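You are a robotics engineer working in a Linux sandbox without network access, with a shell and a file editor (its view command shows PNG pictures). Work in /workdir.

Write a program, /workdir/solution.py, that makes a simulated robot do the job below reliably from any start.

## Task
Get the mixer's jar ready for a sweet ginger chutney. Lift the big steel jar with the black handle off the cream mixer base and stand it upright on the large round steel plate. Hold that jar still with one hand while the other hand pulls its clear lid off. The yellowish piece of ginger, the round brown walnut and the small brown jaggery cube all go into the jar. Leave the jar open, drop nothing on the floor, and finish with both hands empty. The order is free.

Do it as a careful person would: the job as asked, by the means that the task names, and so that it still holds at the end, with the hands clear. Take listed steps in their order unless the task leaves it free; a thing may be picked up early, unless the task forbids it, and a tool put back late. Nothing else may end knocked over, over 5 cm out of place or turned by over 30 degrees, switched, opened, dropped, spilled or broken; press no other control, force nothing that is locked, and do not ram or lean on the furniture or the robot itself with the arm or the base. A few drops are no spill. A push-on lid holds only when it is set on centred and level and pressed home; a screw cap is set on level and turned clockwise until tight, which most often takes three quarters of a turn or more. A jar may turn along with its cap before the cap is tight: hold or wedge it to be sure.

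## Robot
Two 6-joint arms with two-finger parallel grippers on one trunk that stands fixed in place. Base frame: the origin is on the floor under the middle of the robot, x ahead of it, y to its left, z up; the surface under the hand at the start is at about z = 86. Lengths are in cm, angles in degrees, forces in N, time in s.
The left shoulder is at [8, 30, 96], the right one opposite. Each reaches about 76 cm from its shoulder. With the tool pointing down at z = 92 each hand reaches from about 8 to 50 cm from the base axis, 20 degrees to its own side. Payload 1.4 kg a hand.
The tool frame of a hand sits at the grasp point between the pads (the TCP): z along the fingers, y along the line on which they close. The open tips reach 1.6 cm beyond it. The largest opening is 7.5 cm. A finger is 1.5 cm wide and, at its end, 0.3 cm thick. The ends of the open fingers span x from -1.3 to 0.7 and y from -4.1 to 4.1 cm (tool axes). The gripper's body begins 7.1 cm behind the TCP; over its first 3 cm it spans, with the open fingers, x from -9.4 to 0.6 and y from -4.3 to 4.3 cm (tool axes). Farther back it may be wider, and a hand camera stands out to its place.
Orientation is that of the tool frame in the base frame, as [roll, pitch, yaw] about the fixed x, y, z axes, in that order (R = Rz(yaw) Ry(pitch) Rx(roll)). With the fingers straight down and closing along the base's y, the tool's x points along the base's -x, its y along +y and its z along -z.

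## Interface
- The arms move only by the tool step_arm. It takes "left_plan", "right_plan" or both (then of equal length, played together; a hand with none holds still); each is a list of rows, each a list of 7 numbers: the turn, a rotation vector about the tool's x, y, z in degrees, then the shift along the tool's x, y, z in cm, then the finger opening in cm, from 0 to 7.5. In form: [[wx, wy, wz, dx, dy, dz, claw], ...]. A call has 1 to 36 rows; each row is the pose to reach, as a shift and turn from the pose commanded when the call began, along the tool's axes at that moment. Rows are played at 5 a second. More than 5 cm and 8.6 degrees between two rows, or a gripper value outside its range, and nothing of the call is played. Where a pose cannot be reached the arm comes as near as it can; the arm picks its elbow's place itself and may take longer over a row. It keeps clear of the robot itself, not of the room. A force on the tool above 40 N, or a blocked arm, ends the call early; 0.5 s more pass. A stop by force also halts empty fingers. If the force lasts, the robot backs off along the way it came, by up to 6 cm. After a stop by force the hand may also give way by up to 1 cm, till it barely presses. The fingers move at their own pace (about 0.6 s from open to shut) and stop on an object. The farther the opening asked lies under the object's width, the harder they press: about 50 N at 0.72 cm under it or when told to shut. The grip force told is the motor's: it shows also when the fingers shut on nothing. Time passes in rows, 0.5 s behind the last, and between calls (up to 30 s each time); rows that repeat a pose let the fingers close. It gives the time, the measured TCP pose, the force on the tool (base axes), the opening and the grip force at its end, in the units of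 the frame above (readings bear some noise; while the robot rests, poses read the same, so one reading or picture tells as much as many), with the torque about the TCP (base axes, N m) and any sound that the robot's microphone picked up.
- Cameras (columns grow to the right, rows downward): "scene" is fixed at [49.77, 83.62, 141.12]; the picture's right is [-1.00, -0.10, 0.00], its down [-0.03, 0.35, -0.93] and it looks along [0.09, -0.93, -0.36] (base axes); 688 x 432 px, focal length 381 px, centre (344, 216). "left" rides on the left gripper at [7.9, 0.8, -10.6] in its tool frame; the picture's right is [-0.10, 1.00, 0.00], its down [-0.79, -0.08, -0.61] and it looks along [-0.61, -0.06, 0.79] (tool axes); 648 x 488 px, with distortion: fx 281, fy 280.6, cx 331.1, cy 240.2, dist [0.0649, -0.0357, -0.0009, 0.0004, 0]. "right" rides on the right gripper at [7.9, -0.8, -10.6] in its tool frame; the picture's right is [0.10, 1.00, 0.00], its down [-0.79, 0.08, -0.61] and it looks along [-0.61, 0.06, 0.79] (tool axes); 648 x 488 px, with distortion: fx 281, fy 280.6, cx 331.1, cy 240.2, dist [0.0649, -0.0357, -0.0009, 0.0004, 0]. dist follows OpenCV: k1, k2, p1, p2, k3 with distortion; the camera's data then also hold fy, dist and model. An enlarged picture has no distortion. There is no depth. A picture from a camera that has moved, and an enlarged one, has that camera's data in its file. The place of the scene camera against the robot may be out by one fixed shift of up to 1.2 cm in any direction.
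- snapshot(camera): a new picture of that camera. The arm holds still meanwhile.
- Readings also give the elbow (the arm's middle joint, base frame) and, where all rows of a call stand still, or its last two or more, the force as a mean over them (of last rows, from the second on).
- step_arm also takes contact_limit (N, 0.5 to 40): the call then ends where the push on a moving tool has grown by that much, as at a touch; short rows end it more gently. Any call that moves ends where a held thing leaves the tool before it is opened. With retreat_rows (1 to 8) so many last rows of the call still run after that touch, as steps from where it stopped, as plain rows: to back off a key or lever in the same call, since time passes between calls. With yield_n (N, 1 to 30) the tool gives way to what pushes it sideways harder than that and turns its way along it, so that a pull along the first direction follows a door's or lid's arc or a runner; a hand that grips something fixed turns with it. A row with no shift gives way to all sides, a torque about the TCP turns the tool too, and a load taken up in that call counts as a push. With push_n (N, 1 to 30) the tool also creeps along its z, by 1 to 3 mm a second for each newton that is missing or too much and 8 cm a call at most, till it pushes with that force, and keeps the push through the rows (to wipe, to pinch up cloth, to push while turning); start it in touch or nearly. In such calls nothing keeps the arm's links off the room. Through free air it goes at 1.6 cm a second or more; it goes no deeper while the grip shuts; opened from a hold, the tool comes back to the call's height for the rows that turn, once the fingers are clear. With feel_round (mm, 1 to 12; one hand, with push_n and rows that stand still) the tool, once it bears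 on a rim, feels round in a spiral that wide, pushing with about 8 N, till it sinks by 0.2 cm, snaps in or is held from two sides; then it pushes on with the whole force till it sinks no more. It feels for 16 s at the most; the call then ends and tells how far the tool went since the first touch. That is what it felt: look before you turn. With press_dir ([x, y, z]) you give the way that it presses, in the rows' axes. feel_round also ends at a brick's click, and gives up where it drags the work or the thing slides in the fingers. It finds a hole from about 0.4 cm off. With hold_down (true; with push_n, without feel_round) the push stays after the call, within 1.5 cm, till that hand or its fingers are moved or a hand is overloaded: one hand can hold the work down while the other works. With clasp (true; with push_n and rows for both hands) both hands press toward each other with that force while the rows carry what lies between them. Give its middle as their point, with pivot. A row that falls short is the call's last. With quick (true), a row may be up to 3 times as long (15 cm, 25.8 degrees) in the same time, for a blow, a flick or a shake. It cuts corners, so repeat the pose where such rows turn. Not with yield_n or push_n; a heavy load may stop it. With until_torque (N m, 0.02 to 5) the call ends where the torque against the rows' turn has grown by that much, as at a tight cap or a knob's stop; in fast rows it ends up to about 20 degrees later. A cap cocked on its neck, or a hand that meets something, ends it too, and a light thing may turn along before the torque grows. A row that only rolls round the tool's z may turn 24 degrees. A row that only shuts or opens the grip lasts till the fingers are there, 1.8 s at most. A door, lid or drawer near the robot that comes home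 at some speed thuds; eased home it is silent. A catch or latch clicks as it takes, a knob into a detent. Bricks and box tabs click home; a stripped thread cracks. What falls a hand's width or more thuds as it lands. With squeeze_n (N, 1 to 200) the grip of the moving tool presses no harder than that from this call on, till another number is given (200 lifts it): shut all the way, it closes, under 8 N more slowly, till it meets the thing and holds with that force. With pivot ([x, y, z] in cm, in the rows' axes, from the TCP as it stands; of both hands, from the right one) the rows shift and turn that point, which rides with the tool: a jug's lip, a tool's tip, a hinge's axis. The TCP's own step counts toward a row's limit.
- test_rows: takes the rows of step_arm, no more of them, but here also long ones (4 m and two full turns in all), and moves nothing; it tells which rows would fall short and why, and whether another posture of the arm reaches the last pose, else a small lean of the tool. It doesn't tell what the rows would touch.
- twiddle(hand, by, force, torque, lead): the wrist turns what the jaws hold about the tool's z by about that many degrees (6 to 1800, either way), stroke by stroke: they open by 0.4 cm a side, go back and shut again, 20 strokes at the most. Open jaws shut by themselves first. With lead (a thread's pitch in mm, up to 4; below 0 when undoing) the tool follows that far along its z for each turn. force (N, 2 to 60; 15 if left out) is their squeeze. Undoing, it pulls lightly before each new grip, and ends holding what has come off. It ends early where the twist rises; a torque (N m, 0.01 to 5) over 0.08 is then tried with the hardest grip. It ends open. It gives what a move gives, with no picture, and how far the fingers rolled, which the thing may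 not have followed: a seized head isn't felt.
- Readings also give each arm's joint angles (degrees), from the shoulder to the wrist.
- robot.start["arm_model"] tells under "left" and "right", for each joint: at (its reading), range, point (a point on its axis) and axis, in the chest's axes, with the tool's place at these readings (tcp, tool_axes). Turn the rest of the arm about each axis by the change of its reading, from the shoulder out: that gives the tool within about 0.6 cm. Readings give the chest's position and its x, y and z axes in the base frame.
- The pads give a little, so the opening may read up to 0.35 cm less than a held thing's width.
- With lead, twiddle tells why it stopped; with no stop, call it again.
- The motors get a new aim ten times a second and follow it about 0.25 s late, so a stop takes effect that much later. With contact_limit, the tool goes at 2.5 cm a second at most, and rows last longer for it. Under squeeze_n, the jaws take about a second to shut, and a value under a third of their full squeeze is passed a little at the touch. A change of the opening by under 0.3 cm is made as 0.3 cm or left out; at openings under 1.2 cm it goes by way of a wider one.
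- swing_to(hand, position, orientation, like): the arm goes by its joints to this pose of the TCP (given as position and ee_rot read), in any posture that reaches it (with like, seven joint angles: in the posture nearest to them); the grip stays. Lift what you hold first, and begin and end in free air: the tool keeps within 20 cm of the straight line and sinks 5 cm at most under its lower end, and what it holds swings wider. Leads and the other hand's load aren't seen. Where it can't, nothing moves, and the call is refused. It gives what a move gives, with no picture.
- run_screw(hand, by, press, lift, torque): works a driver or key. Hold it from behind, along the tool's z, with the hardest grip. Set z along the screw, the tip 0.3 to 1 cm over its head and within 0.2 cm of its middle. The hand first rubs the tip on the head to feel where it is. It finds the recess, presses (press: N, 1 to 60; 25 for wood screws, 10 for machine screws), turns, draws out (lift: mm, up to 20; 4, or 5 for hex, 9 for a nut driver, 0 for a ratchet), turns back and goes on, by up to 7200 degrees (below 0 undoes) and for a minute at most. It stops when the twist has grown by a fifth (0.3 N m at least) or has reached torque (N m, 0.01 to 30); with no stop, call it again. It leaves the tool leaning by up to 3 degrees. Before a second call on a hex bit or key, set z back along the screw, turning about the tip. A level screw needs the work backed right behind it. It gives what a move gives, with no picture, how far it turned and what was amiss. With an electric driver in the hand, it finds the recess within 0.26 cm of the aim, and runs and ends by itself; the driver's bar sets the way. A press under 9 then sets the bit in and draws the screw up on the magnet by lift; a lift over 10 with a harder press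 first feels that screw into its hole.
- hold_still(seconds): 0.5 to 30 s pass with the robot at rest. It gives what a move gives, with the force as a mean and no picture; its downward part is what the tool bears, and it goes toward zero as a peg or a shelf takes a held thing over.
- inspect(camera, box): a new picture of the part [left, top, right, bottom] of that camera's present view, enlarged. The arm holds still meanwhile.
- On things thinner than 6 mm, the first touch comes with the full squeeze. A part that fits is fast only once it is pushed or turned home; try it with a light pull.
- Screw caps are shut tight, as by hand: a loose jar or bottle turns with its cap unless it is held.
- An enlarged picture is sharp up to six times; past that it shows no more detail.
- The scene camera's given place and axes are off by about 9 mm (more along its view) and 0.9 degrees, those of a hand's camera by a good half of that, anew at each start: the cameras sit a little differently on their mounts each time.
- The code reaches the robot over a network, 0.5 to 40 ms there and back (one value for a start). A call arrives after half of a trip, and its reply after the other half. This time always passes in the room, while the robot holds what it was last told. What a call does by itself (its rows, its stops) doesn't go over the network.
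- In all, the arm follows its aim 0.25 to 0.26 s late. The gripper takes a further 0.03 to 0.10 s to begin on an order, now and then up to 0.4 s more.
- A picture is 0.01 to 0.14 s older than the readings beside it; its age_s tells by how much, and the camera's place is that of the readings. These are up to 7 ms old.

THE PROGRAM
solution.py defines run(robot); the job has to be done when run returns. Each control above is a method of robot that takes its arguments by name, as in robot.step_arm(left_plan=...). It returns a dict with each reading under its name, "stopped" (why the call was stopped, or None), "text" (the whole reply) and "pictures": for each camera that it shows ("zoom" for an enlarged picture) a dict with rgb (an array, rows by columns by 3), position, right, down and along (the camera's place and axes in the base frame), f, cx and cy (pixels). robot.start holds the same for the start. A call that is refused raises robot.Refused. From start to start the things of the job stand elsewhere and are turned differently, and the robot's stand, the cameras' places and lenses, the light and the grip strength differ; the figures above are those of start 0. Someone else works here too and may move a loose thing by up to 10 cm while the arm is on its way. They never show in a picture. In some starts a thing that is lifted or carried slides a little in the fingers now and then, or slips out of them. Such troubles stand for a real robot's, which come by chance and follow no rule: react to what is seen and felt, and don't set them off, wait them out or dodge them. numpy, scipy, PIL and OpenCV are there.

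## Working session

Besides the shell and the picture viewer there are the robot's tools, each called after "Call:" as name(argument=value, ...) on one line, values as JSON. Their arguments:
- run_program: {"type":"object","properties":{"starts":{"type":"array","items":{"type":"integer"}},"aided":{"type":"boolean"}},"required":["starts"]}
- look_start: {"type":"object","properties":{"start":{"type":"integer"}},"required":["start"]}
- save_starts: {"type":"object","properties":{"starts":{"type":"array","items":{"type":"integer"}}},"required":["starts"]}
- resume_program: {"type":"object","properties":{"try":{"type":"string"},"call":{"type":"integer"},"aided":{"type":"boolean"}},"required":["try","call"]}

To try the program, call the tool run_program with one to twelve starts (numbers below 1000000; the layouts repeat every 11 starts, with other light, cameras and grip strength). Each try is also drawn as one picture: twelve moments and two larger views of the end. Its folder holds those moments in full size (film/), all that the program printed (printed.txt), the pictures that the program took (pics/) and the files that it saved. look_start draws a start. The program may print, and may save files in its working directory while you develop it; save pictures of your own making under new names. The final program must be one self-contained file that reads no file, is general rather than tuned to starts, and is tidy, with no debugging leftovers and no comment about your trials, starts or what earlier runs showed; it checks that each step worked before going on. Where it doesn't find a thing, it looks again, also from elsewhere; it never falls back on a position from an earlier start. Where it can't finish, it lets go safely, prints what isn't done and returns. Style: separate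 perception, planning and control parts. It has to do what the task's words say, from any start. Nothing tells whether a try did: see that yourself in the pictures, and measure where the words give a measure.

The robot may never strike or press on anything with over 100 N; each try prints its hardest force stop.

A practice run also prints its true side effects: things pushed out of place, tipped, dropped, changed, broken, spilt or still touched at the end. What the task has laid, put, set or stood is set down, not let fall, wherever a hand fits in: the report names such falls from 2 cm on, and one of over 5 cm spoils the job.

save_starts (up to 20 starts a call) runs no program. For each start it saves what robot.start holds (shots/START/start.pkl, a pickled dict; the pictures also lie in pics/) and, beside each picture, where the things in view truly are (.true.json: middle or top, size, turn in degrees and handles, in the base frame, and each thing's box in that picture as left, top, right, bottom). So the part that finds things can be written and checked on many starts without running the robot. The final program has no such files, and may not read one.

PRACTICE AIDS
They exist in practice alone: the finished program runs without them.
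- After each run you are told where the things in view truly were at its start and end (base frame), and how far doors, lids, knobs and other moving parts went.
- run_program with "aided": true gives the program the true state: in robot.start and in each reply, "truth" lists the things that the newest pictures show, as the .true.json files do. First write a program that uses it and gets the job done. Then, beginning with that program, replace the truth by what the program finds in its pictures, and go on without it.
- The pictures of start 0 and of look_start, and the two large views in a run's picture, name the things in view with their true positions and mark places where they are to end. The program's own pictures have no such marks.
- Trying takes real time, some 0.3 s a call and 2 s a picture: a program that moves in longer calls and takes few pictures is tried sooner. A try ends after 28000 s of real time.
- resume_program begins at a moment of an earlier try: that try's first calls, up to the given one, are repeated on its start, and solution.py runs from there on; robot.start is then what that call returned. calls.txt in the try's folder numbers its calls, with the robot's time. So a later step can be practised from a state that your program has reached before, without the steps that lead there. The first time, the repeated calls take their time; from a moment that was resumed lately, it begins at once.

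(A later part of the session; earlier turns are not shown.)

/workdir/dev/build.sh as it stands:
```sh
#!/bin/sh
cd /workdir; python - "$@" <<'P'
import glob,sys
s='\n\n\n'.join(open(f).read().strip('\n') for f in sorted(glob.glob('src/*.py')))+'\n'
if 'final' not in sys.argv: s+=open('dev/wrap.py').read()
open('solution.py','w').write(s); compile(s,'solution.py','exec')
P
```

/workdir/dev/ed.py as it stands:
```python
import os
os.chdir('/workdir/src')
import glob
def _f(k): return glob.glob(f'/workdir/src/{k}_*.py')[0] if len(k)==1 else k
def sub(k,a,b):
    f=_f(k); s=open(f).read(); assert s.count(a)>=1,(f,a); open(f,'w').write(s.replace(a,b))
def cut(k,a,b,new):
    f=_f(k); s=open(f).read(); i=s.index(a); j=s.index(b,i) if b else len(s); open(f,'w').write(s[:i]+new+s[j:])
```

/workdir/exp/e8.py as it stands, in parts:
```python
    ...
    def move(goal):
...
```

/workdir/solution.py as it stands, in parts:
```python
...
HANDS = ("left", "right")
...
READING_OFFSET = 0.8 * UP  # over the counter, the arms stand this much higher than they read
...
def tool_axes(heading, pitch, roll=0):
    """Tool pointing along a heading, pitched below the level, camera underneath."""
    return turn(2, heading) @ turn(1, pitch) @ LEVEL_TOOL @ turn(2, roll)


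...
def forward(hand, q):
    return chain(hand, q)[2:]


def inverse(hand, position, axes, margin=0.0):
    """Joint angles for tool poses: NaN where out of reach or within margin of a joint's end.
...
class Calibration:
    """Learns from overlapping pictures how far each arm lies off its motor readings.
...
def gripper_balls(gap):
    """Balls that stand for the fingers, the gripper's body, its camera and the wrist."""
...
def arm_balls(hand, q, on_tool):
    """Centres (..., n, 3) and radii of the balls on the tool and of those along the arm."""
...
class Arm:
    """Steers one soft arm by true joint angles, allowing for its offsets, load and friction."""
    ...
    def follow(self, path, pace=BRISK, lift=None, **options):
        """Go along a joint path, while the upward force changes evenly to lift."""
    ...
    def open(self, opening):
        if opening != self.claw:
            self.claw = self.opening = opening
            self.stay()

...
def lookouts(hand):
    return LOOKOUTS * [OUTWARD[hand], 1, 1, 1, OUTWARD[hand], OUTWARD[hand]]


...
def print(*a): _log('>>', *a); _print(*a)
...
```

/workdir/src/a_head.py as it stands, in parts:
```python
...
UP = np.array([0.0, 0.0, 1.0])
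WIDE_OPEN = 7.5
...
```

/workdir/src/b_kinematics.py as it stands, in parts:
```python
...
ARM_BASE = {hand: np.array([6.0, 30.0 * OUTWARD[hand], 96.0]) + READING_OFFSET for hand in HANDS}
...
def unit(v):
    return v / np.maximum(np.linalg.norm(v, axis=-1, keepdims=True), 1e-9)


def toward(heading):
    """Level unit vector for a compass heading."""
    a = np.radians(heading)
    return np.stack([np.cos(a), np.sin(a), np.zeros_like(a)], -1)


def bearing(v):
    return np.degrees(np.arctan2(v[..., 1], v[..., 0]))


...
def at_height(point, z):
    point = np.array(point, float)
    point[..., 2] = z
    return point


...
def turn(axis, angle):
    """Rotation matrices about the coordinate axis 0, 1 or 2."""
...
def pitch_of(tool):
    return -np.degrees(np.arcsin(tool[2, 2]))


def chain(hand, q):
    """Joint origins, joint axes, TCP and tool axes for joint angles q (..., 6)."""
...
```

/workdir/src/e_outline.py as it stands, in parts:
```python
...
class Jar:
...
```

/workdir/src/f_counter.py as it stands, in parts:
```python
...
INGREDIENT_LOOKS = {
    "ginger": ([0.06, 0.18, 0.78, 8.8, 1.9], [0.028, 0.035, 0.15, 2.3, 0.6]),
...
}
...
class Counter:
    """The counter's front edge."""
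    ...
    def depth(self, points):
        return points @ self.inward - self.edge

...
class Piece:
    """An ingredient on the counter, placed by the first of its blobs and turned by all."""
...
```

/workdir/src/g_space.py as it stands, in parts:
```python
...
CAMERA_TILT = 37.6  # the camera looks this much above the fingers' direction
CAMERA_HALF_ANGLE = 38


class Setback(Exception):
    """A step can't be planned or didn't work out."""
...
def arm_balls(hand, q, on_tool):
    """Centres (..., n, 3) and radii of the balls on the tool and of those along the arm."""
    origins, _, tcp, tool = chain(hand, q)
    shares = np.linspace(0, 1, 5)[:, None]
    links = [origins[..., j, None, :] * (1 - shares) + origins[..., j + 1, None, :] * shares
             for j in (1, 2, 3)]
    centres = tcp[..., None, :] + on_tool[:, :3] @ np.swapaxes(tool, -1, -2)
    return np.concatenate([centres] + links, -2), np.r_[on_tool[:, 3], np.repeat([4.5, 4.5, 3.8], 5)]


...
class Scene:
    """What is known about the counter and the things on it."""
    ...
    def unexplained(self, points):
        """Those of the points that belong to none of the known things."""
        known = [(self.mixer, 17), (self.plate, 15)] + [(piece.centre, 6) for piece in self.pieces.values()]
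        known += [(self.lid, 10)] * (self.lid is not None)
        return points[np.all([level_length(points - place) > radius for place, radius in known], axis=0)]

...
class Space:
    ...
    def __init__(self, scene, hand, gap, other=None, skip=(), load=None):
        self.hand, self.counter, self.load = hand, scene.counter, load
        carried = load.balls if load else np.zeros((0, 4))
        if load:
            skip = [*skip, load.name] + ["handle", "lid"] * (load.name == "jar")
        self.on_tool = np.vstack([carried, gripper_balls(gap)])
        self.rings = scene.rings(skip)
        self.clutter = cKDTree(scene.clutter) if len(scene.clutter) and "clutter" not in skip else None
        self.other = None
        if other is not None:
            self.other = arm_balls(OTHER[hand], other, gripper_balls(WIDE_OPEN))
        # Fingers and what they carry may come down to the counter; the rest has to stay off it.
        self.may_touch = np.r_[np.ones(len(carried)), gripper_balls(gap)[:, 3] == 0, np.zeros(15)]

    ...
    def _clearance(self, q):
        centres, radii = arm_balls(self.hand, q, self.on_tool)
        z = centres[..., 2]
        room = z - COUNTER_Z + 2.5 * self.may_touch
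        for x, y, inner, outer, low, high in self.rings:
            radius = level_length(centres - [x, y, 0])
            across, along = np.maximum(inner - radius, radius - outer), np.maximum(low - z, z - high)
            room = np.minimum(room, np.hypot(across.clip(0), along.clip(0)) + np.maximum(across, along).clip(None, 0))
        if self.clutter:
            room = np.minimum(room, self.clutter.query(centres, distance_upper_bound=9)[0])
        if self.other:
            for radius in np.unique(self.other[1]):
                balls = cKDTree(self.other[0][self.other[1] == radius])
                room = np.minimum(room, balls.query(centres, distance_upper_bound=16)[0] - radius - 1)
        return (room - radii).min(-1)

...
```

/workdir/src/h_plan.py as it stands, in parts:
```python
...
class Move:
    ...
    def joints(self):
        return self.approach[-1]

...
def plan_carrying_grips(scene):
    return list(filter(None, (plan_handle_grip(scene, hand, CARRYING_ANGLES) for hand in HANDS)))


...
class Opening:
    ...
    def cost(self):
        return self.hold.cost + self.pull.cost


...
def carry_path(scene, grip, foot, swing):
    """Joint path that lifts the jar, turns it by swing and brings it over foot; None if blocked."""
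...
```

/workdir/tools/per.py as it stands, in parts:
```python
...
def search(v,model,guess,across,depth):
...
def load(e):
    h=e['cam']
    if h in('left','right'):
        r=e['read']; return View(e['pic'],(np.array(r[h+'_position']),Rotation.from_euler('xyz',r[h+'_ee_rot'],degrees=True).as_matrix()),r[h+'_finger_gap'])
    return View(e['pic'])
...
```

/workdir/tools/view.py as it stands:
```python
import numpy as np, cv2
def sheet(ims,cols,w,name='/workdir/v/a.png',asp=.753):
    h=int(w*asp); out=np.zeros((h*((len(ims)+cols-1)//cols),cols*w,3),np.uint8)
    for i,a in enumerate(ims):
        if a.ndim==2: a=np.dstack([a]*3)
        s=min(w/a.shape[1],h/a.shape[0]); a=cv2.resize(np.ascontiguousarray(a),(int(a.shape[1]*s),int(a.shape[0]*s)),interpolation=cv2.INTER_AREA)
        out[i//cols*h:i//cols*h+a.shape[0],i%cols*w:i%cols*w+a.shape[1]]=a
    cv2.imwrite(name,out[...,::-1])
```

```bash
cd /workdir/runs && for s in 38; do echo == $s; grep -v "loc " 019_start$s/trace.txt | cut -c1-170; done
```

```text
== 38
 34   map n16 g[74.2 13.5] f6 t0.1 w[68.8 23. ] f1 t0.1 j[60.9 11.9] f2 t0.2 clutter 2189 446
 34 MOVE_JAR [] cpu 24
 44   jar [ 72.9 -33.  101. ] 121 lid 1 true [ 73.6 -29.  101. ] 124.0 tilt 0
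 50   plate [63.2 -6.2 86. ] True true [62.6, -2.7, 86.8] -176.0
 52   jar [ 72.8 -33.1 101. ] 121 lid 1 true [ 73.6 -29.  101. ] 124.0 tilt 0
 55   in r [ 67.7 -23.6 108.7] hd 31 p 18 err [-0.1  0.3  0.4] trim 0.0 c 1.3
 56     gap handle 1.48 z 109.2 lift 0.0
 58     gap handle 1.48 z 114.1 lift 4.7
 62   plate [63.2 -6.2 86. ] True true [62.6, -2.7, 86.8] -176.0
 62     gap handle 1.48 z 99.7 lift 4.7
 65   let_go r [55.8  1.9 94.7] err [0.2 0.1 0.1]
 68 OPEN_JAR [] cpu 33
 89   map n9 g[74.  12.9] f4 t0.1 w[68.6 22.9] f1 t0.2 j[60.7 11.6] f2 t0.4 clutter 1787 284
 99   jar [63.5 -5.4 86.4] 135 lid 1 true [62.9 -2.  86.4] 138.0 tilt 0
 99 TWIST_JAR [np.float64(-60.0)] cpu 44
106   in r [ 63.5  -5.4 104.9] hd 53 p 25 err [-0.1  0.   0.2] trim 0.3 c 0.0
108     gap knob 3.2 z 105.4 lift -0.6
109   let_go r [ 63.7  -5.6 105.4] err [ 0.2 -0.1  0.5]
124   jar [63.7 -5.6 86.4] 76 lid 1 true [63.2 -2.2 86.4] 78.0 tilt 0
126   jar [63.7 -5.6 86.4] 75 lid 1 true [63.2 -2.2 86.4] 78.0 tilt 0
129   in l [67.   4.6 94.1] hd -25 p 18 err [-0.1  0.1  0.2] trim 0.0 c 1.2
130     gap handle 1.48 z 94.3 lift 0.0
135   in r [ 63.7  -5.6 105. ] hd 53 p 30 err [0.  0.  0.6] trim 0.0 c 0.7
137     gap knob 3.3 z 105.8 lift -0.6
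139     gap knob 3.3 z 105.9 lift 3.0
141     gap knob 3.3 z 105.8 lift 4.5
143     gap knob 3.3 z 105.9 lift 6.0
145     gap knob 3.3 z 105.7 lift 7.5
147     gap knob 3.3 z 105.9 lift 9.0
149     gap knob 3.3 z 105.8 lift 10.5
150   !! ['heard: pop']
151     gap knob 3.3 z 116.2 lift 12.0
153 PUT_DOWN [] cpu 50
155   in r [ 65.1 -56.3  90.4] hd -24 p 36 err [ 0.  -0.2  0.5] trim 0.0 c 2.2
156   let_go r [ 64.9 -56.4  90.4] err [-0.1 -0.1 -0. ]
160   let_go l [67.   4.6 94.3] err [ 0.1  0.1 -0. ]
175   jar [63.7 -5.6 86.4] 75 lid 0 true [63.2 -2.1 86.4] 78.0 tilt 0
175 ADD ['jaggery cube'] cpu 53
177   piece True [60.4 11.5 87.1] 0 f1 true [59.0, 14.8, 87.1] -49.0
179   piece True [60.3 11.6 87.1] 0 f1 true [59.0, 14.8, 87.1] -49.0
181   in l [60.3 11.6 87.7] hd -29 p 52 err [-0.   0.1  0.2] trim 0.0 c 0.1
183     gap jaggery cube 2.18 z 87.7 lift -0.6
185     gap jaggery cube 2.18 z 94.9 lift 0.0
191   in l [ 65.4  -6.6 100.4] hd -32 p 25 err [-0.  -0.1 -0. ] trim 0.7 c 15.0
191     gap jaggery cube 2.16 z 100.4 lift 0.0
191   let_go l [ 65.4  -6.7 100.4] err [-0.  -0.1 -0. ]
193 ADD ['walnut'] cpu 57
196   piece True [67.9 23.1 87.5] 0 f6 true [66.8, 26.2, 87.5] -106.0
198   piece True [67.7 23.1 87.5] 0 f4 true [66.8, 26.2, 87.5] -106.0
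202   in l [67.7 23.1 87.7] hd -6 p 52 err [ 0.2 -0.   0.5] trim 0.8 c 0.0
204     gap walnut 2.94 z 88.1 lift -0.6
206     gap walnut 2.94 z 95.6 lift 0.0
212   in l [ 65.4  -6.6 101.4] hd -32 p 20 err [ 0.1  0.2 -0.6] trim 1.6 c 15.2
212     gap walnut 2.94 z 100.8 lift 0.0
212   let_go l [ 65.5  -6.4 100.8] err [ 0.1  0.2 -0.6]
214 ADD ['ginger'] cpu 60
217   piece True [73.4 13.5 87.2] -12 f9 true [72.7, 16.8, 87.1] -17.0
217 RAKE ['ginger'] cpu 60
222   in l [74.6 13.1 88.2] hd -18 p 34 err [ 0.2 -0.   0.5] trim 0.6 c 0.2
223   let_go l [65.3 15.5 88.2] err [ 0.4  0.  -0. ]
227   piece True [62.7 16.3 87.2] -18 f6 true [61.9, 19.3, 87.1] -21.0
229   piece True [63.  16.5 87.2] -18 f13 true [61.9, 19.3, 87.1] -21.0
231   in l [63.  16.5 87.7] hd -13 p 52 err [0.2 0.2 0.4] trim 0.0 c 0.1
233     gap ginger 3.04 z 87.7 lift -0.6
235     gap ginger 3.04 z 94.8 lift 0.0
240   in l [ 63.7  -5.6 101.4] hd -32 p 25 err [-0.1 -0.  -1. ] trim 0.0 c 15.3
240     gap ginger 3.04 z 100.4 lift 0.0
240   let_go l [ 63.6  -5.6 100.4] err [-0.1 -0.  -1. ]
242 CHECK [] cpu 64
263   map n9  clutter 1982 293
273   jar [63.5 -5.1 86.4] 75 lid 0 true [63.2 -2.1 86.4] 78.0 tilt 0
279   plate [62.9 -5.6 86. ] True true [62.6, -2.7, 86.8] -176.0
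279 CLEAR_HANDS [] cpu 77
279   let_go l [ 30.2  30.  116.2] err [-0. -0.  0.]
280   let_go r [ 30.1 -29.9 116.2] err [-0.1  0.1  0. ]
281 >> Done: the jar stands open on the plate, with all in it.
```

```bash
cd /workdir && dev/build.sh final && cat >> solution.py <<'E'

def run(robot):
    import pickle, re
    readings=dict(robot.start); cal=Calibration(); A={h:Arm(robot,h,cal,readings) for h in HANDS}
    for a in A.values(): a.follow(np.linspace(a.aim,lookouts(a.hand)[0],20))
    rng=np.random.default_rng(int(robot.start['left_position'][0]*100)); out=[]
    def gapm(ql,qr):
        a,ra=arm_balls('left',ql,gripper_balls(7.5)); b,rb=arm_balls('right',qr,gripper_balls(7.5))
        return (np.linalg.norm(a[:,None]-b,axis=-1)-ra[:,None]-rb).min()
    L,R=A['left'],A['right']
    R.follow(np.linspace(R.aim,[-15,-25,75,40,0,0],20))
    for p,hd,pt in (((48,10,98),35,18),((48,6,98),-20,18),((48,6,112),10,35),((46,0,110),-45,25)):
        q=inverse('left',np.array(p,float),tool_axes(hd,pt)); L.follow(np.linspace(L.aim,q,20)); n=0
        for _ in range(20000):
            t=np.array(p)+rng.uniform([-22,-25,-14],[20,12,24]); qr=inverse('right',t,tool_axes(rng.uniform(-10,90),rng.uniform(0,60)),5)
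            if not np.isfinite(qr).all() or not -3<gapm(L._command,qr)<0: continue
            path=np.linspace(R._command,qr,120); g=np.array([gapm(L._command,x) for x in path[::3]]); k=3*np.argmax(g<9)
            if k<3 or 120-k>64: continue
            path=np.vstack([path[:k:k//3+1],np.linspace(path[k],qr,32)])[-36:]
            tcp,tool=forward('right',path); o,ax=R._commanded_pose
            rows=np.column_stack([Rotation.from_matrix(ax.T@tool).as_rotvec(degrees=True),(tcp-o)@ax,np.full(len(tcp),7.5)])
            r=robot.test_rows(right_plan=rows.tolist()); out.append((L._command,path,r['text'])); n+=1
            if n==60: break
    print(r.keys(),out[0][2][:600]); pickle.dump(out,open('probe.pkl','wb'))
    tcp,tool=forward('right',R._command); print(readings['right_position'],readings['time_s'])
    r=robot.swing_to(hand='right',position=(tcp-READING_OFFSET).tolist(),orientation=Rotation.from_matrix(tool).as_euler('xyz',degrees=True).tolist()); print(tcp-READING_OFFSET,r['right_position'],r['time_s'],[l for l in r['text'].split('\n') if not l.startswith(('left_','right_','chest'))])
E
```

```text
(no output)
```

Call:
run_program(starts=[38], aided=true)

```text
start 38: the program ran to its end; ended at 37 s after 248 calls; force stops 0; side effects: none; picture: runs/020_start38/film.png
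truly, at the start (base frame, cm): big mixer jar middle [72.2, -26.9, 108.5], turned 124.0 degrees; steel plate middle [62.6, -2.7, 86.8], turned -176.0 degrees; ginger middle [72.7, 16.8, 87.1], turned -17.0 degrees; walnut middle [66.8, 26.2, 87.5], turned -106.0 degrees; jaggery cube middle [59.0, 14.8, 87.1], turned -49.0 degrees; mixer grinder middle [73.8, -28.8, 94.2], turned 124.0 degrees; spice top drawer middle [70.2, -42.7, 66.4], slid to 0.0 (shut 0.0, open 40.0); steel tumbler middle [80.4, 27.7, 90.3], turned -176.0 degrees; plate top drawer middle [65.3, 13.1, 63.1], slid to 0.0 (shut 0.0, open 40.0); mixer grinder cord middle [82.3, -28.5, 86.9]; mixer speed knob middle [83.2, -22.4, 91.9], turned to -60.0 degrees (shut -60.0, open 60.0); big mixer jar lid middle [73.6, -28.9, 118.0], turned 124.0 degrees
truly, at the end (base frame, cm): big mixer jar middle [72.2, -26.9, 108.5], turned 124.0 degrees; steel plate middle [62.6, -2.7, 86.8], turned -176.0 degrees; ginger middle [72.7, 16.8, 87.1], turned -17.0 degrees; walnut middle [66.8, 26.2, 87.5], turned -106.0 degrees; jaggery cube middle [59.0, 14.8, 87.1], turned -49.0 degrees; big mixer jar lid middle [73.6, -28.9, 118.0], turned 124.0 degrees; mixer grinder middle [73.8, -28.8, 94.2], turned 124.0 degrees
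truly, parts that move: spice top drawer slides from 0 (shut) to 400 (open) mm: 0 at the start, 0 to 0 on the way, 0 at the end; plate top drawer slides from 0 (shut) to 400 (open) mm: 0 at the start, 0 to 0 on the way, 0 at the end; mixer speed knob turns from -60 (shut) to 60 (open) degrees: -60 at the start, -60 to -60 on the way, -60 at the end
dict_keys(['stopped', 'text', 'right hand would fall short', 'truth', 'pictures']) right hand would fall short: row 20, 21, 22, 23, 24, 25, 26, 27, 28, 29, 30, 31, 32, 33, 34, 35 (row 20: the arm would meet the other arm; short by 0.7 cm and 0.0 degrees; no clear posture reaches the last pose from here)
[34.52, -37.59, 136.56] 32.5
[ 34.42905457 -37.62154061 136.85604618] [34.53, -37.54, 136.55] 36.6 ['time_s: 36.6']
```

```bash
cd /workdir/dev && cat > t41.py <<'E'
exec(open('/workdir/dev/lib.py').read())
import re
D=pickle.load(open('../runs/020_start38/probe.pkl','rb')); B=[]
for ql,path,t in D:
    m=re.search(r'\(row (\d+): ([^;]*); short by ([\d.]+) cm',t)
    if not m or 'other' not in m[2]: print('x',t[-90:]); continue
    i=int(m[1])-1; tcp=forward('right',path)[0]; s=np.r_[0,np.cumsum(np.linalg.norm(np.diff(tcp,axis=0),axis=1))]
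    q=np.array([np.interp(s[i]-float(m[3]),s,c) for c in path.T]); B.append((ql,q,i))
pickle.dump(B,open('../data/selfcol.pkl','wb'))
def part(i,n):
    i-=n; return 'fing' if i<-31 else 'body' if i<-19 else 'cam' if i<-16 else 'wrist' if i==-16 else 'upper' if i<-10 else 'fore' if i<-5 else 'l3'
S=collections.defaultdict(list)
for ql,qr,k in B:
    a,ra=arm_balls('left',ql,gripper_balls(7.5)); b,rb=arm_balls('right',qr,gripper_balls(7.5))
    d=np.linalg.norm(a[:,None]-b,axis=-1)-ra[:,None]-rb; i,j=np.unravel_index(d.argmin(),d.shape); S[tuple(sorted((part(i,len(a)),part(j,len(b)))))].append(d.min())
for k,v in S.items(): print(k,len(v),np.percentile(v,[0,25,50,75,100]))
E
python t41.py | tail -30
```

```text
x every row is in reach
x every row is in reach
x every row is in reach
x every row is in reach
x every row is in reach
x every row is in reach
x every row is in reach
x every row is in reach
x every row is in reach
x every row is in reach
x every row is in reach
x every row is in reach
x every row is in reach
x every row is in reach
x every row is in reach
x every row is in reach
x every row is in reach
x every row is in reach
('cam', 'wrist') 5 [3.9 3.9 4.  4.1 4.5]
('fing', 'fing') 20 [0.3 1.  1.5 3.3 4.6]
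('fing', 'wrist') 33 [-1.  -0.3  1.2  5.2  5.8]
('body', 'fing') 82 [-2.2 -1.7 -1.1  0.3  5.2]
('cam', 'l3') 1 [3.9 3.9 3.9 3.9 3.9]
('fing', 'fore') 16 [0.1 0.5 0.8 2.5 4.6]
('cam', 'fore') 2 [-0.8  0.3  1.4  2.6  3.7]
('cam', 'fing') 7 [-1.3 -1.2 -0.9  1.1  3.4]
('wrist', 'wrist') 1 [5.6 5.6 5.6 5.6 5.6]
('body', 'body') 8 [-3.3 -2.2 -2.1 -1.8 -1.5]
('body', 'cam') 3 [-2.  -1.9 -1.7 -1.3 -1. ]
('fing', 'l3') 9 [-1.1 -0.4  0.1  0.5  2.1]
```

```bash
cd /workdir/dev && cat > t42.py <<'E'
exec(open('/workdir/dev/lib.py').read())
from scipy.optimize import least_squares
B=pickle.load(open('../data/selfcol.pkl','rb')); QL=np.array([b[0] for b in B]); QR=np.array([b[1] for b in B])
C={h:chain(h,Q) for h,Q in (('left',QL),('right',QR))}; sh=np.linspace(0,1,9)[:,None]
def balls(h,x):
    o,ax,tcp,tool=C[h]; T=lambda v:tcp+tool@np.array(v)
    seg=lambda a,b:a[:,None]*(1-sh)+b[:,None]*sh
    w=o[:,4]+x[3]*ax[:,4]+x[12]*unit(o[:,4]-o[:,3])
    P=[seg(o[:,2],o[:,3]),seg(o[:,3],w),seg(w,T([x[4],0,x[5]])),seg(T([x[4],0,x[5]]),T([x[6],0,x[7]])),T([x[9],0,x[10]])[:,None]]
    return np.concatenate(P,1),np.r_[np.repeat([x[0],x[1],x[2],x[8]],9),x[11]]
def res(x,arg=False):
    a,r=balls('left',x); b,_=balls('right',x); d=(np.linalg.norm(a[:,:,None]-b[:,None],axis=-1)-r[:,None]-r).reshape(len(a),-1)
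    return np.divmod(d.argmin(1),len(r)) if arg else d.min(1)
rng=np.random.default_rng(0); out=[]
for k in range(10):
    x0=np.array([4.5,4.5,4.5,3,-4.4,-12,0,-3,4,7.9,-10.6,2,0])+rng.normal(0,1.5,13)*(k>0)
    s=least_squares(res,x0,loss='soft_l1',f_scale=.3,max_nfev=60); out.append((s.cost,s.x))
for c,x in sorted(out,key=lambda o:o[0])[:3]: print(c,x,np.percentile(res(x),[0,5,50,95,100]))
x=min(out,key=lambda o:o[0])[1]; print(collections.Counter(np.concatenate(res(x,True)).tolist()))
E
python t42.py
```

```text
59.54653710705507 [  4.4   4.4   3.1   6.6  -2.4 -14.3  -1.5  -3.8   4.5   9.9 -11.9   0.5   0.2] [-6.1 -3.1  0.   2.3  3.9]
59.54882083167075 [  4.1   4.5   1.9   6.4  -2.4 -14.3  -1.4  -3.9   4.5   9.9 -11.9   0.5   0.2] [-6.1 -3.1  0.   2.3  3.8]
59.549090970011804 [  4.1   4.5   3.1   6.4  -2.4 -14.3  -1.4  -3.9   4.5   9.9 -11.9   0.5   0.2] [-6.1 -3.1  0.   2.3  3.8]
Counter({35: 123, 17: 122, 27: 21, 32: 18, 33: 11, 34: 11, 31: 10, 30: 10, 36: 9, 28: 7, 12: 5, 15: 5, 29: 5, 16: 4, 14: 4, 13: 3, 7: 2, 9: 2, 10: 1, 6: 1})
```

```bash
cd /workdir/dev && cat > t43.py <<'E'
exec(open('/workdir/dev/lib.py').read())
B=pickle.load(open('../data/selfcol.pkl','rb'))
def ab(h,q,up,fw,r):
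    a,ra=arm_balls(h,q,gripper_balls(7.5)); o,ax,_,_=chain(h,q)
    return np.vstack([o[4]+up*ax[4]+fw*unit(o[4]-o[3]),a]),np.r_[r,ra]
def part(i,n):
    if i==0: return 'motor'
    i-=n; return 'fing' if i<-31 else 'body' if i<-19 else 'cam' if i<-16 else 'wrist' if i==-16 else 'upper' if i<-10 else 'fore' if i<-5 else 'l3'
def ev(*x):
    S=collections.defaultdict(list)
    for ql,qr,k in B:
        a,ra=ab('left',ql,*x); b,rb=ab('right',qr,*x)
        d=np.linalg.norm(a[:,None]-b,axis=-1)-ra[:,None]-rb; i,j=np.unravel_index(d.argmin(),d.shape); S[tuple(sorted((part(i,len(a)),part(j,len(b)))))].append(d.min())
    return S
for x in [(5.5,0,4.2),(6.5,0,4),(6,-1,4.2),(6,1,4.2),(7.5,0,3.5)]: print(x,np.percentile(sum([v for k,v in ev(*x).items() if 'motor' in k],[]),[0,10,50,90,100]))
for k,v in ev(6,0,4.2).items(): print(k,len(v),np.percentile(v,[0,25,50,75,100]))
E
python t43.py
```

```text
(5.5, 0, 4.2) [-2.5 -1.3 -0.   0.9  1.5]
(6.5, 0, 4) [-2.8 -1.4 -0.4  0.3  1.2]
(6, -1, 4.2) [-2.  -1.1  0.   0.7  1.3]
(6, 1, 4.2) [-3.1 -2.2 -0.7  0.3  2. ]
(7.5, 0, 3.5) [-2.9 -1.6 -0.5  0.3  1.3]
('fing', 'motor') 64 [-1.5 -0.4 -0.2  0.2  1.2]
('body', 'motor') 8 [-2.6 -2.2 -1.8 -1.6 -1.2]
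('cam', 'motor') 10 [-2.5 -1.6 -1.2 -1.   0.1]
('motor', 'wrist') 4 [-0.5 -0.3 -0.2 -0.2 -0.1]
('l3', 'motor') 2 [0.5 0.5 0.6 0.6 0.7]
('fore', 'motor') 4 [0.2 0.2 0.4 0.7 0.8]
('fing', 'fore') 8 [0.1 0.4 0.6 0.8 1. ]
('cam', 'fore') 1 [-0.8 -0.8 -0.8 -0.8 -0.8]
('body', 'body') 6 [-3.3 -2.2 -2.1 -2.1 -1.9]
('body', 'fing') 50 [-2.2 -1.8 -1.5 -1.3 -0. ]
('fing', 'l3') 8 [-1.1 -0.4 -0.1  0.4  1. ]
('cam', 'fing') 4 [-1.3 -1.3 -1.2 -1.1 -0.9]
('motor', 'motor') 7 [-1.2 -1.  -0.9 -0.8 -0.6]
('fing', 'wrist') 10 [-1.  -0.5 -0.4 -0.3  0.2]
('body', 'cam') 1 [-1.7 -1.7 -1.7 -1.7 -1.7]
```

```bash
cd /workdir && sed -n 1,75p src/f_counter.py; grep -v "loc \|gap" runs/019_start37/trace.txt | head -6 | cut -c1-190
```

```text
# ======================================================================================
# Perception: the counter and what lies on it
# ======================================================================================

INGREDIENT_Z = COUNTER_Z + 1.3
INGREDIENT_HEIGHTS = {"ginger": 2.3, "walnut": 3.0, "jaggery cube": 2.2}
# Typical value and spread of: the three tints, the area in cm2 and length over width.
INGREDIENT_LOOKS = {
    "ginger": ([0.06, 0.18, 0.78, 8.8, 1.9], [0.028, 0.035, 0.15, 2.3, 0.6]),
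    "walnut": ([0.12, 0.18, 0.65, 8.0, 1.13], [0.025, 0.035, 0.13, 1.3, 0.13]),
    "jaggery cube": ([0.23, 0.27, 0.45, 6.3, 1.18], [0.035, 0.045, 0.13, 1.4, 0.17]),
}
# The ginger's two flat lobes: middle, half axes, and roll, pitch and yaw of those.
GINGER_LOBES = np.array([[[0.64, -0.18, 0.5], [2.4, 1.5, 0.2], [8, 1, 10]],
                         [[-1.1, 0.43, -0.1], [1.6, 0.15, 0.8], [56, -13, -17]]])
SHAPE_GRID = lattice((4, 4, 0), 0.25)[:, :2]


@dataclass
class Counter:
    """The counter's front edge."""
    inward: np.ndarray
    edge: float

    def depth(self, points):
        return points @ self.inward - self.edge

    def strip(self, near, far, step):
        """Points of the counter between two depths that lie about within an arm's reach."""
        points = lattice((110, 110, 0), step) @ turn(2, bearing(self.inward)).T
        points += (self.edge + near) * self.inward + COUNTER_Z * UP
        depth = self.depth(points)
        return points[(depth > near - 0.01) & (depth < far + 0.01) & (arm_distance(points) < 82)]

    def colour(self, view):
        """The counter's colour in this view, or None if it shows too little of it."""
        points = self.strip(2, 35, 2)
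        colours = view.rgb[view.index(view.project(points[view.shows(points)]))].astype(np.float32)
        if len(colours) < 30:
            return None
        return np.median(colours[colours[:, 1] <= 1.6 * np.percentile(colours[:, 1], 25)], axis=0)


def tints(view, reference):
    """Per pixel, against a reference colour: log(R/G), log(G/B) and log(R)."""
    smooth = cv2.GaussianBlur(view.rgb.astype(np.float32), (0, 0), 0.9)
    red, green, blue = cv2.split(np.log((smooth + 3) / (reference + 3)))
    return red - green, green - blue, red


def find_counter(views, things):
    """The straight line in front of the things where grey stone gives way to coloured fronts."""
    points = at_height(lattice((70, 70, 0), 1) + np.mean(things, axis=0), COUNTER_Z - 3)
    warmth = np.ma.masked_all((len(views), len(points)))
    for row, view in zip(warmth, views):
        seen = view.shows(points)
        colours = np.log(view.rgb[view.index(view.project(points[seen]))] + 10.0)
        row[seen] = colours[:, 0] - colours[:, 2]
    warmth = np.ma.median(warmth, axis=0)
    points, warmth = points[~np.ma.getmaskarray(warmth)], warmth.compressed()
    options = []
    for inward in toward(np.arange(-120, 120, 0.5)):
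        last = min(thing @ inward for thing in things) - 6
        bins = np.arange(last - 50, last + 4, 0.5)
        total, count = (np.convolve(np.histogram(points @ inward, bins, weights=weights)[0],
                                    np.ones(6), "valid") for weights in (warmth, None))
        mean = total / np.maximum(count, 1)
        contrast = (mean[:-6] - mean[6:]) * np.sqrt(np.minimum(count[:-6], count[6:]))
        options.append((contrast.max(), Counter(inward, bins[contrast.argmax() + 6])))
    return max(options, key=lambda option: option[0])[1]


def find_clutter(views, counter):
    """Points over the counter behind which no view shows bare stone, or that no view shows."""
 34   map n16 g[74.5 18.6] f8 t0.1 w[58.4  3.4] f1 t0.1 j[65.4 23.5] f2 t0.1 clutter 1530 314
 34 MOVE_JAR [] cpu 31
 44   jar [ 68.3 -32.1 101. ] 114 lid 1 true [ 68.4 -32.9 101. ] 113.0 tilt 0
 50   plate [74.2 -4.3 86. ] True true [75.2, -5.1, 86.8] 79.0
 52   jar [ 68.3 -32.1 101. ] 114 lid 1 true [ 68.4 -32.9 101. ] 113.0 tilt 0
 55   in r [ 64.4 -22.  108.7] hd 24 p 18 err [-0.2  0.  -0.2] trim 0.0 c 1.3
```

```bash
cd /workdir/dev && cat > e1.py <<'E'
from ed import *
sub('g','''    origins, _, tcp, tool = chain(hand, q)
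    shares''','''    origins, axes, tcp, tool = chain(hand, q)
    wrist_motor = origins[..., 4:5, :] + 6 * axes[..., 4:5, :]
    shares''')
sub('g','''    return np.concatenate([centres] + links, -2), np.r_[on_tool[:, 3], np.repeat([4.5, 4.5, 3.8], 5)]
''','''    return np.concatenate([centres, *links, wrist_motor], -2), np.r_[on_tool[:, 3], ARM_RADII]


def between_arms(joints):
    """Distance between the two arms, given the joint angles of each."""
    (left, radii), (right, _) = (arm_balls(hand, joints[hand], gripper_balls(WIDE_OPEN)) for hand in HANDS)
    return (np.linalg.norm(left[:, None] - right, axis=-1) - radii[:, None] - radii).min()
''')
sub('g','CAMERA_HALF_ANGLE = 38\n','''CAMERA_HALF_ANGLE = 38
ARM_RADII = np.repeat([4.5, 3.8, 4.2], [10, 5, 1])
ARMS_APART = 2.5  # the robot lets its arms come no nearer to each other
''')
sub('g','np.zeros(15)]','np.zeros(len(ARM_RADII))]')
sub('g','[0] - radius - 1)','[0] - radius - ARMS_APART)')
sub('g','distance_upper_bound=16','distance_upper_bound=18')
sub('h','''        return self.hold.cost + self.pull.cost
''','''        room = between_arms({move.hand: move.joints for move in (self.hold, self.pull)})
        return self.hold.cost + self.pull.cost + (max(0, 6 - room) / 2) ** 2
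''')
E
python e1.py; cat > t44.py <<'E'
exec(open('/workdir/dev/lib.py').read())
def scene(s,yaw=None):
    T,p,p2,C,cl,un=pickle.load(open(f'../data/sc{s}.pkl','rb'))
    def FP(c,y): p=Piece.__new__(Piece); p.centre=np.array(c,float); p.yaw=y; p.blobs=[]; return p
    sc=Scene(C,at_height(p,86),at_height(p2,86),Jar(at_height(p,101),T['big mixer jar']['yaw'] if yaw is None else yaw),pieces={k:FP(T[k]['centre'],T[k]['yaw']) for k in INGREDIENT_LOOKS}); sc.clutter=sc.unexplained(cl[C.depth(cl)>(20 if s==17 else 0)]); return sc
if __name__=='__main__':
  for s,yaws in ((15,[113]),(21,[-120,-105,-90,-75,-60]),(17,[100,120,140,-60,-80,-100])):
    for yaw in yaws:
      sc=scene(s,yaw)
      for g in plan_carrying_grips(sc):
        tcp,tool=g.pose; print(s,yaw,g.hand,g.joints,f'hd {bearing(tool[:,2]):.0f} p {pitch_of(tool):.0f} c {g.cost:.1f}',inverse(g.hand,tcp+4.5*UP,tool,None))
        foot=at_height(sc.plate,86.4)+1.7*toward(bearing(sum(ARM_BASE.values())/2-sc.plate))
        print('   end ok',[int(w) for w in np.arange(-165,181,15.) if np.isfinite(inverse(g.hand,foot+turn(2,w)@(tcp-sc.jar.foot),turn(2,w)@tool,5)).all()],'path ok',[int(w) for w in np.arange(-165,181,15.) if carry_path(sc,g,foot,w) is not None])
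E
python t44.py
```

```text
15 113 right [ 2.6 25.3 78.9  4.9 19.3 -6.5] hd 23 p 18 c 1.3 [ 2.6 26.3 67.2 15.6 19.3 -6.5]
   end ok [0, 15, 30, 45, 60] path ok []
21 -120 right [  8.9  38.5  57.4  16.7 -36.7  14. ] hd -30 p 18 c 1.3 [  8.9  42.9  39.4  30.4 -36.7  14. ]
   end ok [0, 15, 30, 45, 60, 75] path ok [15, 30, 45]
21 -105 right [  3.8  40.1  55.9  13.  -17.8   6. ] hd -15 p 18 c 1.3 [  3.8  44.7  37.3  27.  -17.8   6. ]
   end ok [-15, 0, 15, 30, 45, 60] path ok [0, 15, 30]
21 -90 right [-0.6 48.  42.3 17.7  0.6 -0.2] hd -0 p 18 c 1.3 [-0.6 57.6 13.8 36.6  0.6 -0.2]
   end ok [-30, -15, 0, 15, 30, 45] path ok []
17 100 left [ 27.3  15.8  92.    1.  -16.5   5.5] hd 10 p 18 c 1.3 [ 27.3  16.   81.5  11.3 -16.5   5.5]
   end ok [-45, -30, -15, 0, 15, 30, 45, 75, 90] path ok [-30, -15, 0, 15, 30, 45, 60, 75]
17 120 left [ 20.7   6.9 102.9  -1.6   8.8  -2.9] hd 30 p 18 c 1.3 [20.7  6.7 92.9  8.6  8.8 -2.9]
   end ok [-60, -45, -30, -15, 0, 15, 30, 60, 75] path ok [-45, -30, -15, 0, 15, 30, 45, 60]
17 140 left [ 11.4   4.  104.9   3.7  36.4 -13.9] hd 50 p 18 c 1.3 [ 11.4   4.   94.7  13.9  36.4 -13.9]
   end ok [-75, -60, -45, -30, -15, 0, 30, 45] path ok [-60, -45, -30, -15, 0, 15, 30, 45]
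17 -60 left [ -6.9  26.8  75.9   9.4  34.8 -13.1] hd 30 p 18 c 1.3 [ -6.9  28.2  63.6  20.4  34.8 -13.1]
   end ok [-60, -45, 0, 15, 30, 45, 60, 75] path ok [-45, -30, -15, 0, 15, 30, 45, 60]
17 -80 left [-3.2 14.  94.4  0.1 12.6 -4.2] hd 10 p 18 c 1.3 [-3.2 14.1 84.  10.3 12.6 -4.2]
   end ok [-30, -15, 15, 30, 45, 60, 75, 90] path ok [-30, -15, 0, 15, 30, 45, 60, 75]
17 -100 left [  4.    5.9 103.9  -1.3 -13.3   4.4] hd -10 p 18 c 1.3 [  4.    5.8  93.9   8.9 -13.3   4.4]
   end ok [-15, 0, 30, 45, 60, 75, 90, 105, 120] path ok [0, 15, 30, 45, 60, 75, 90, 105]
```

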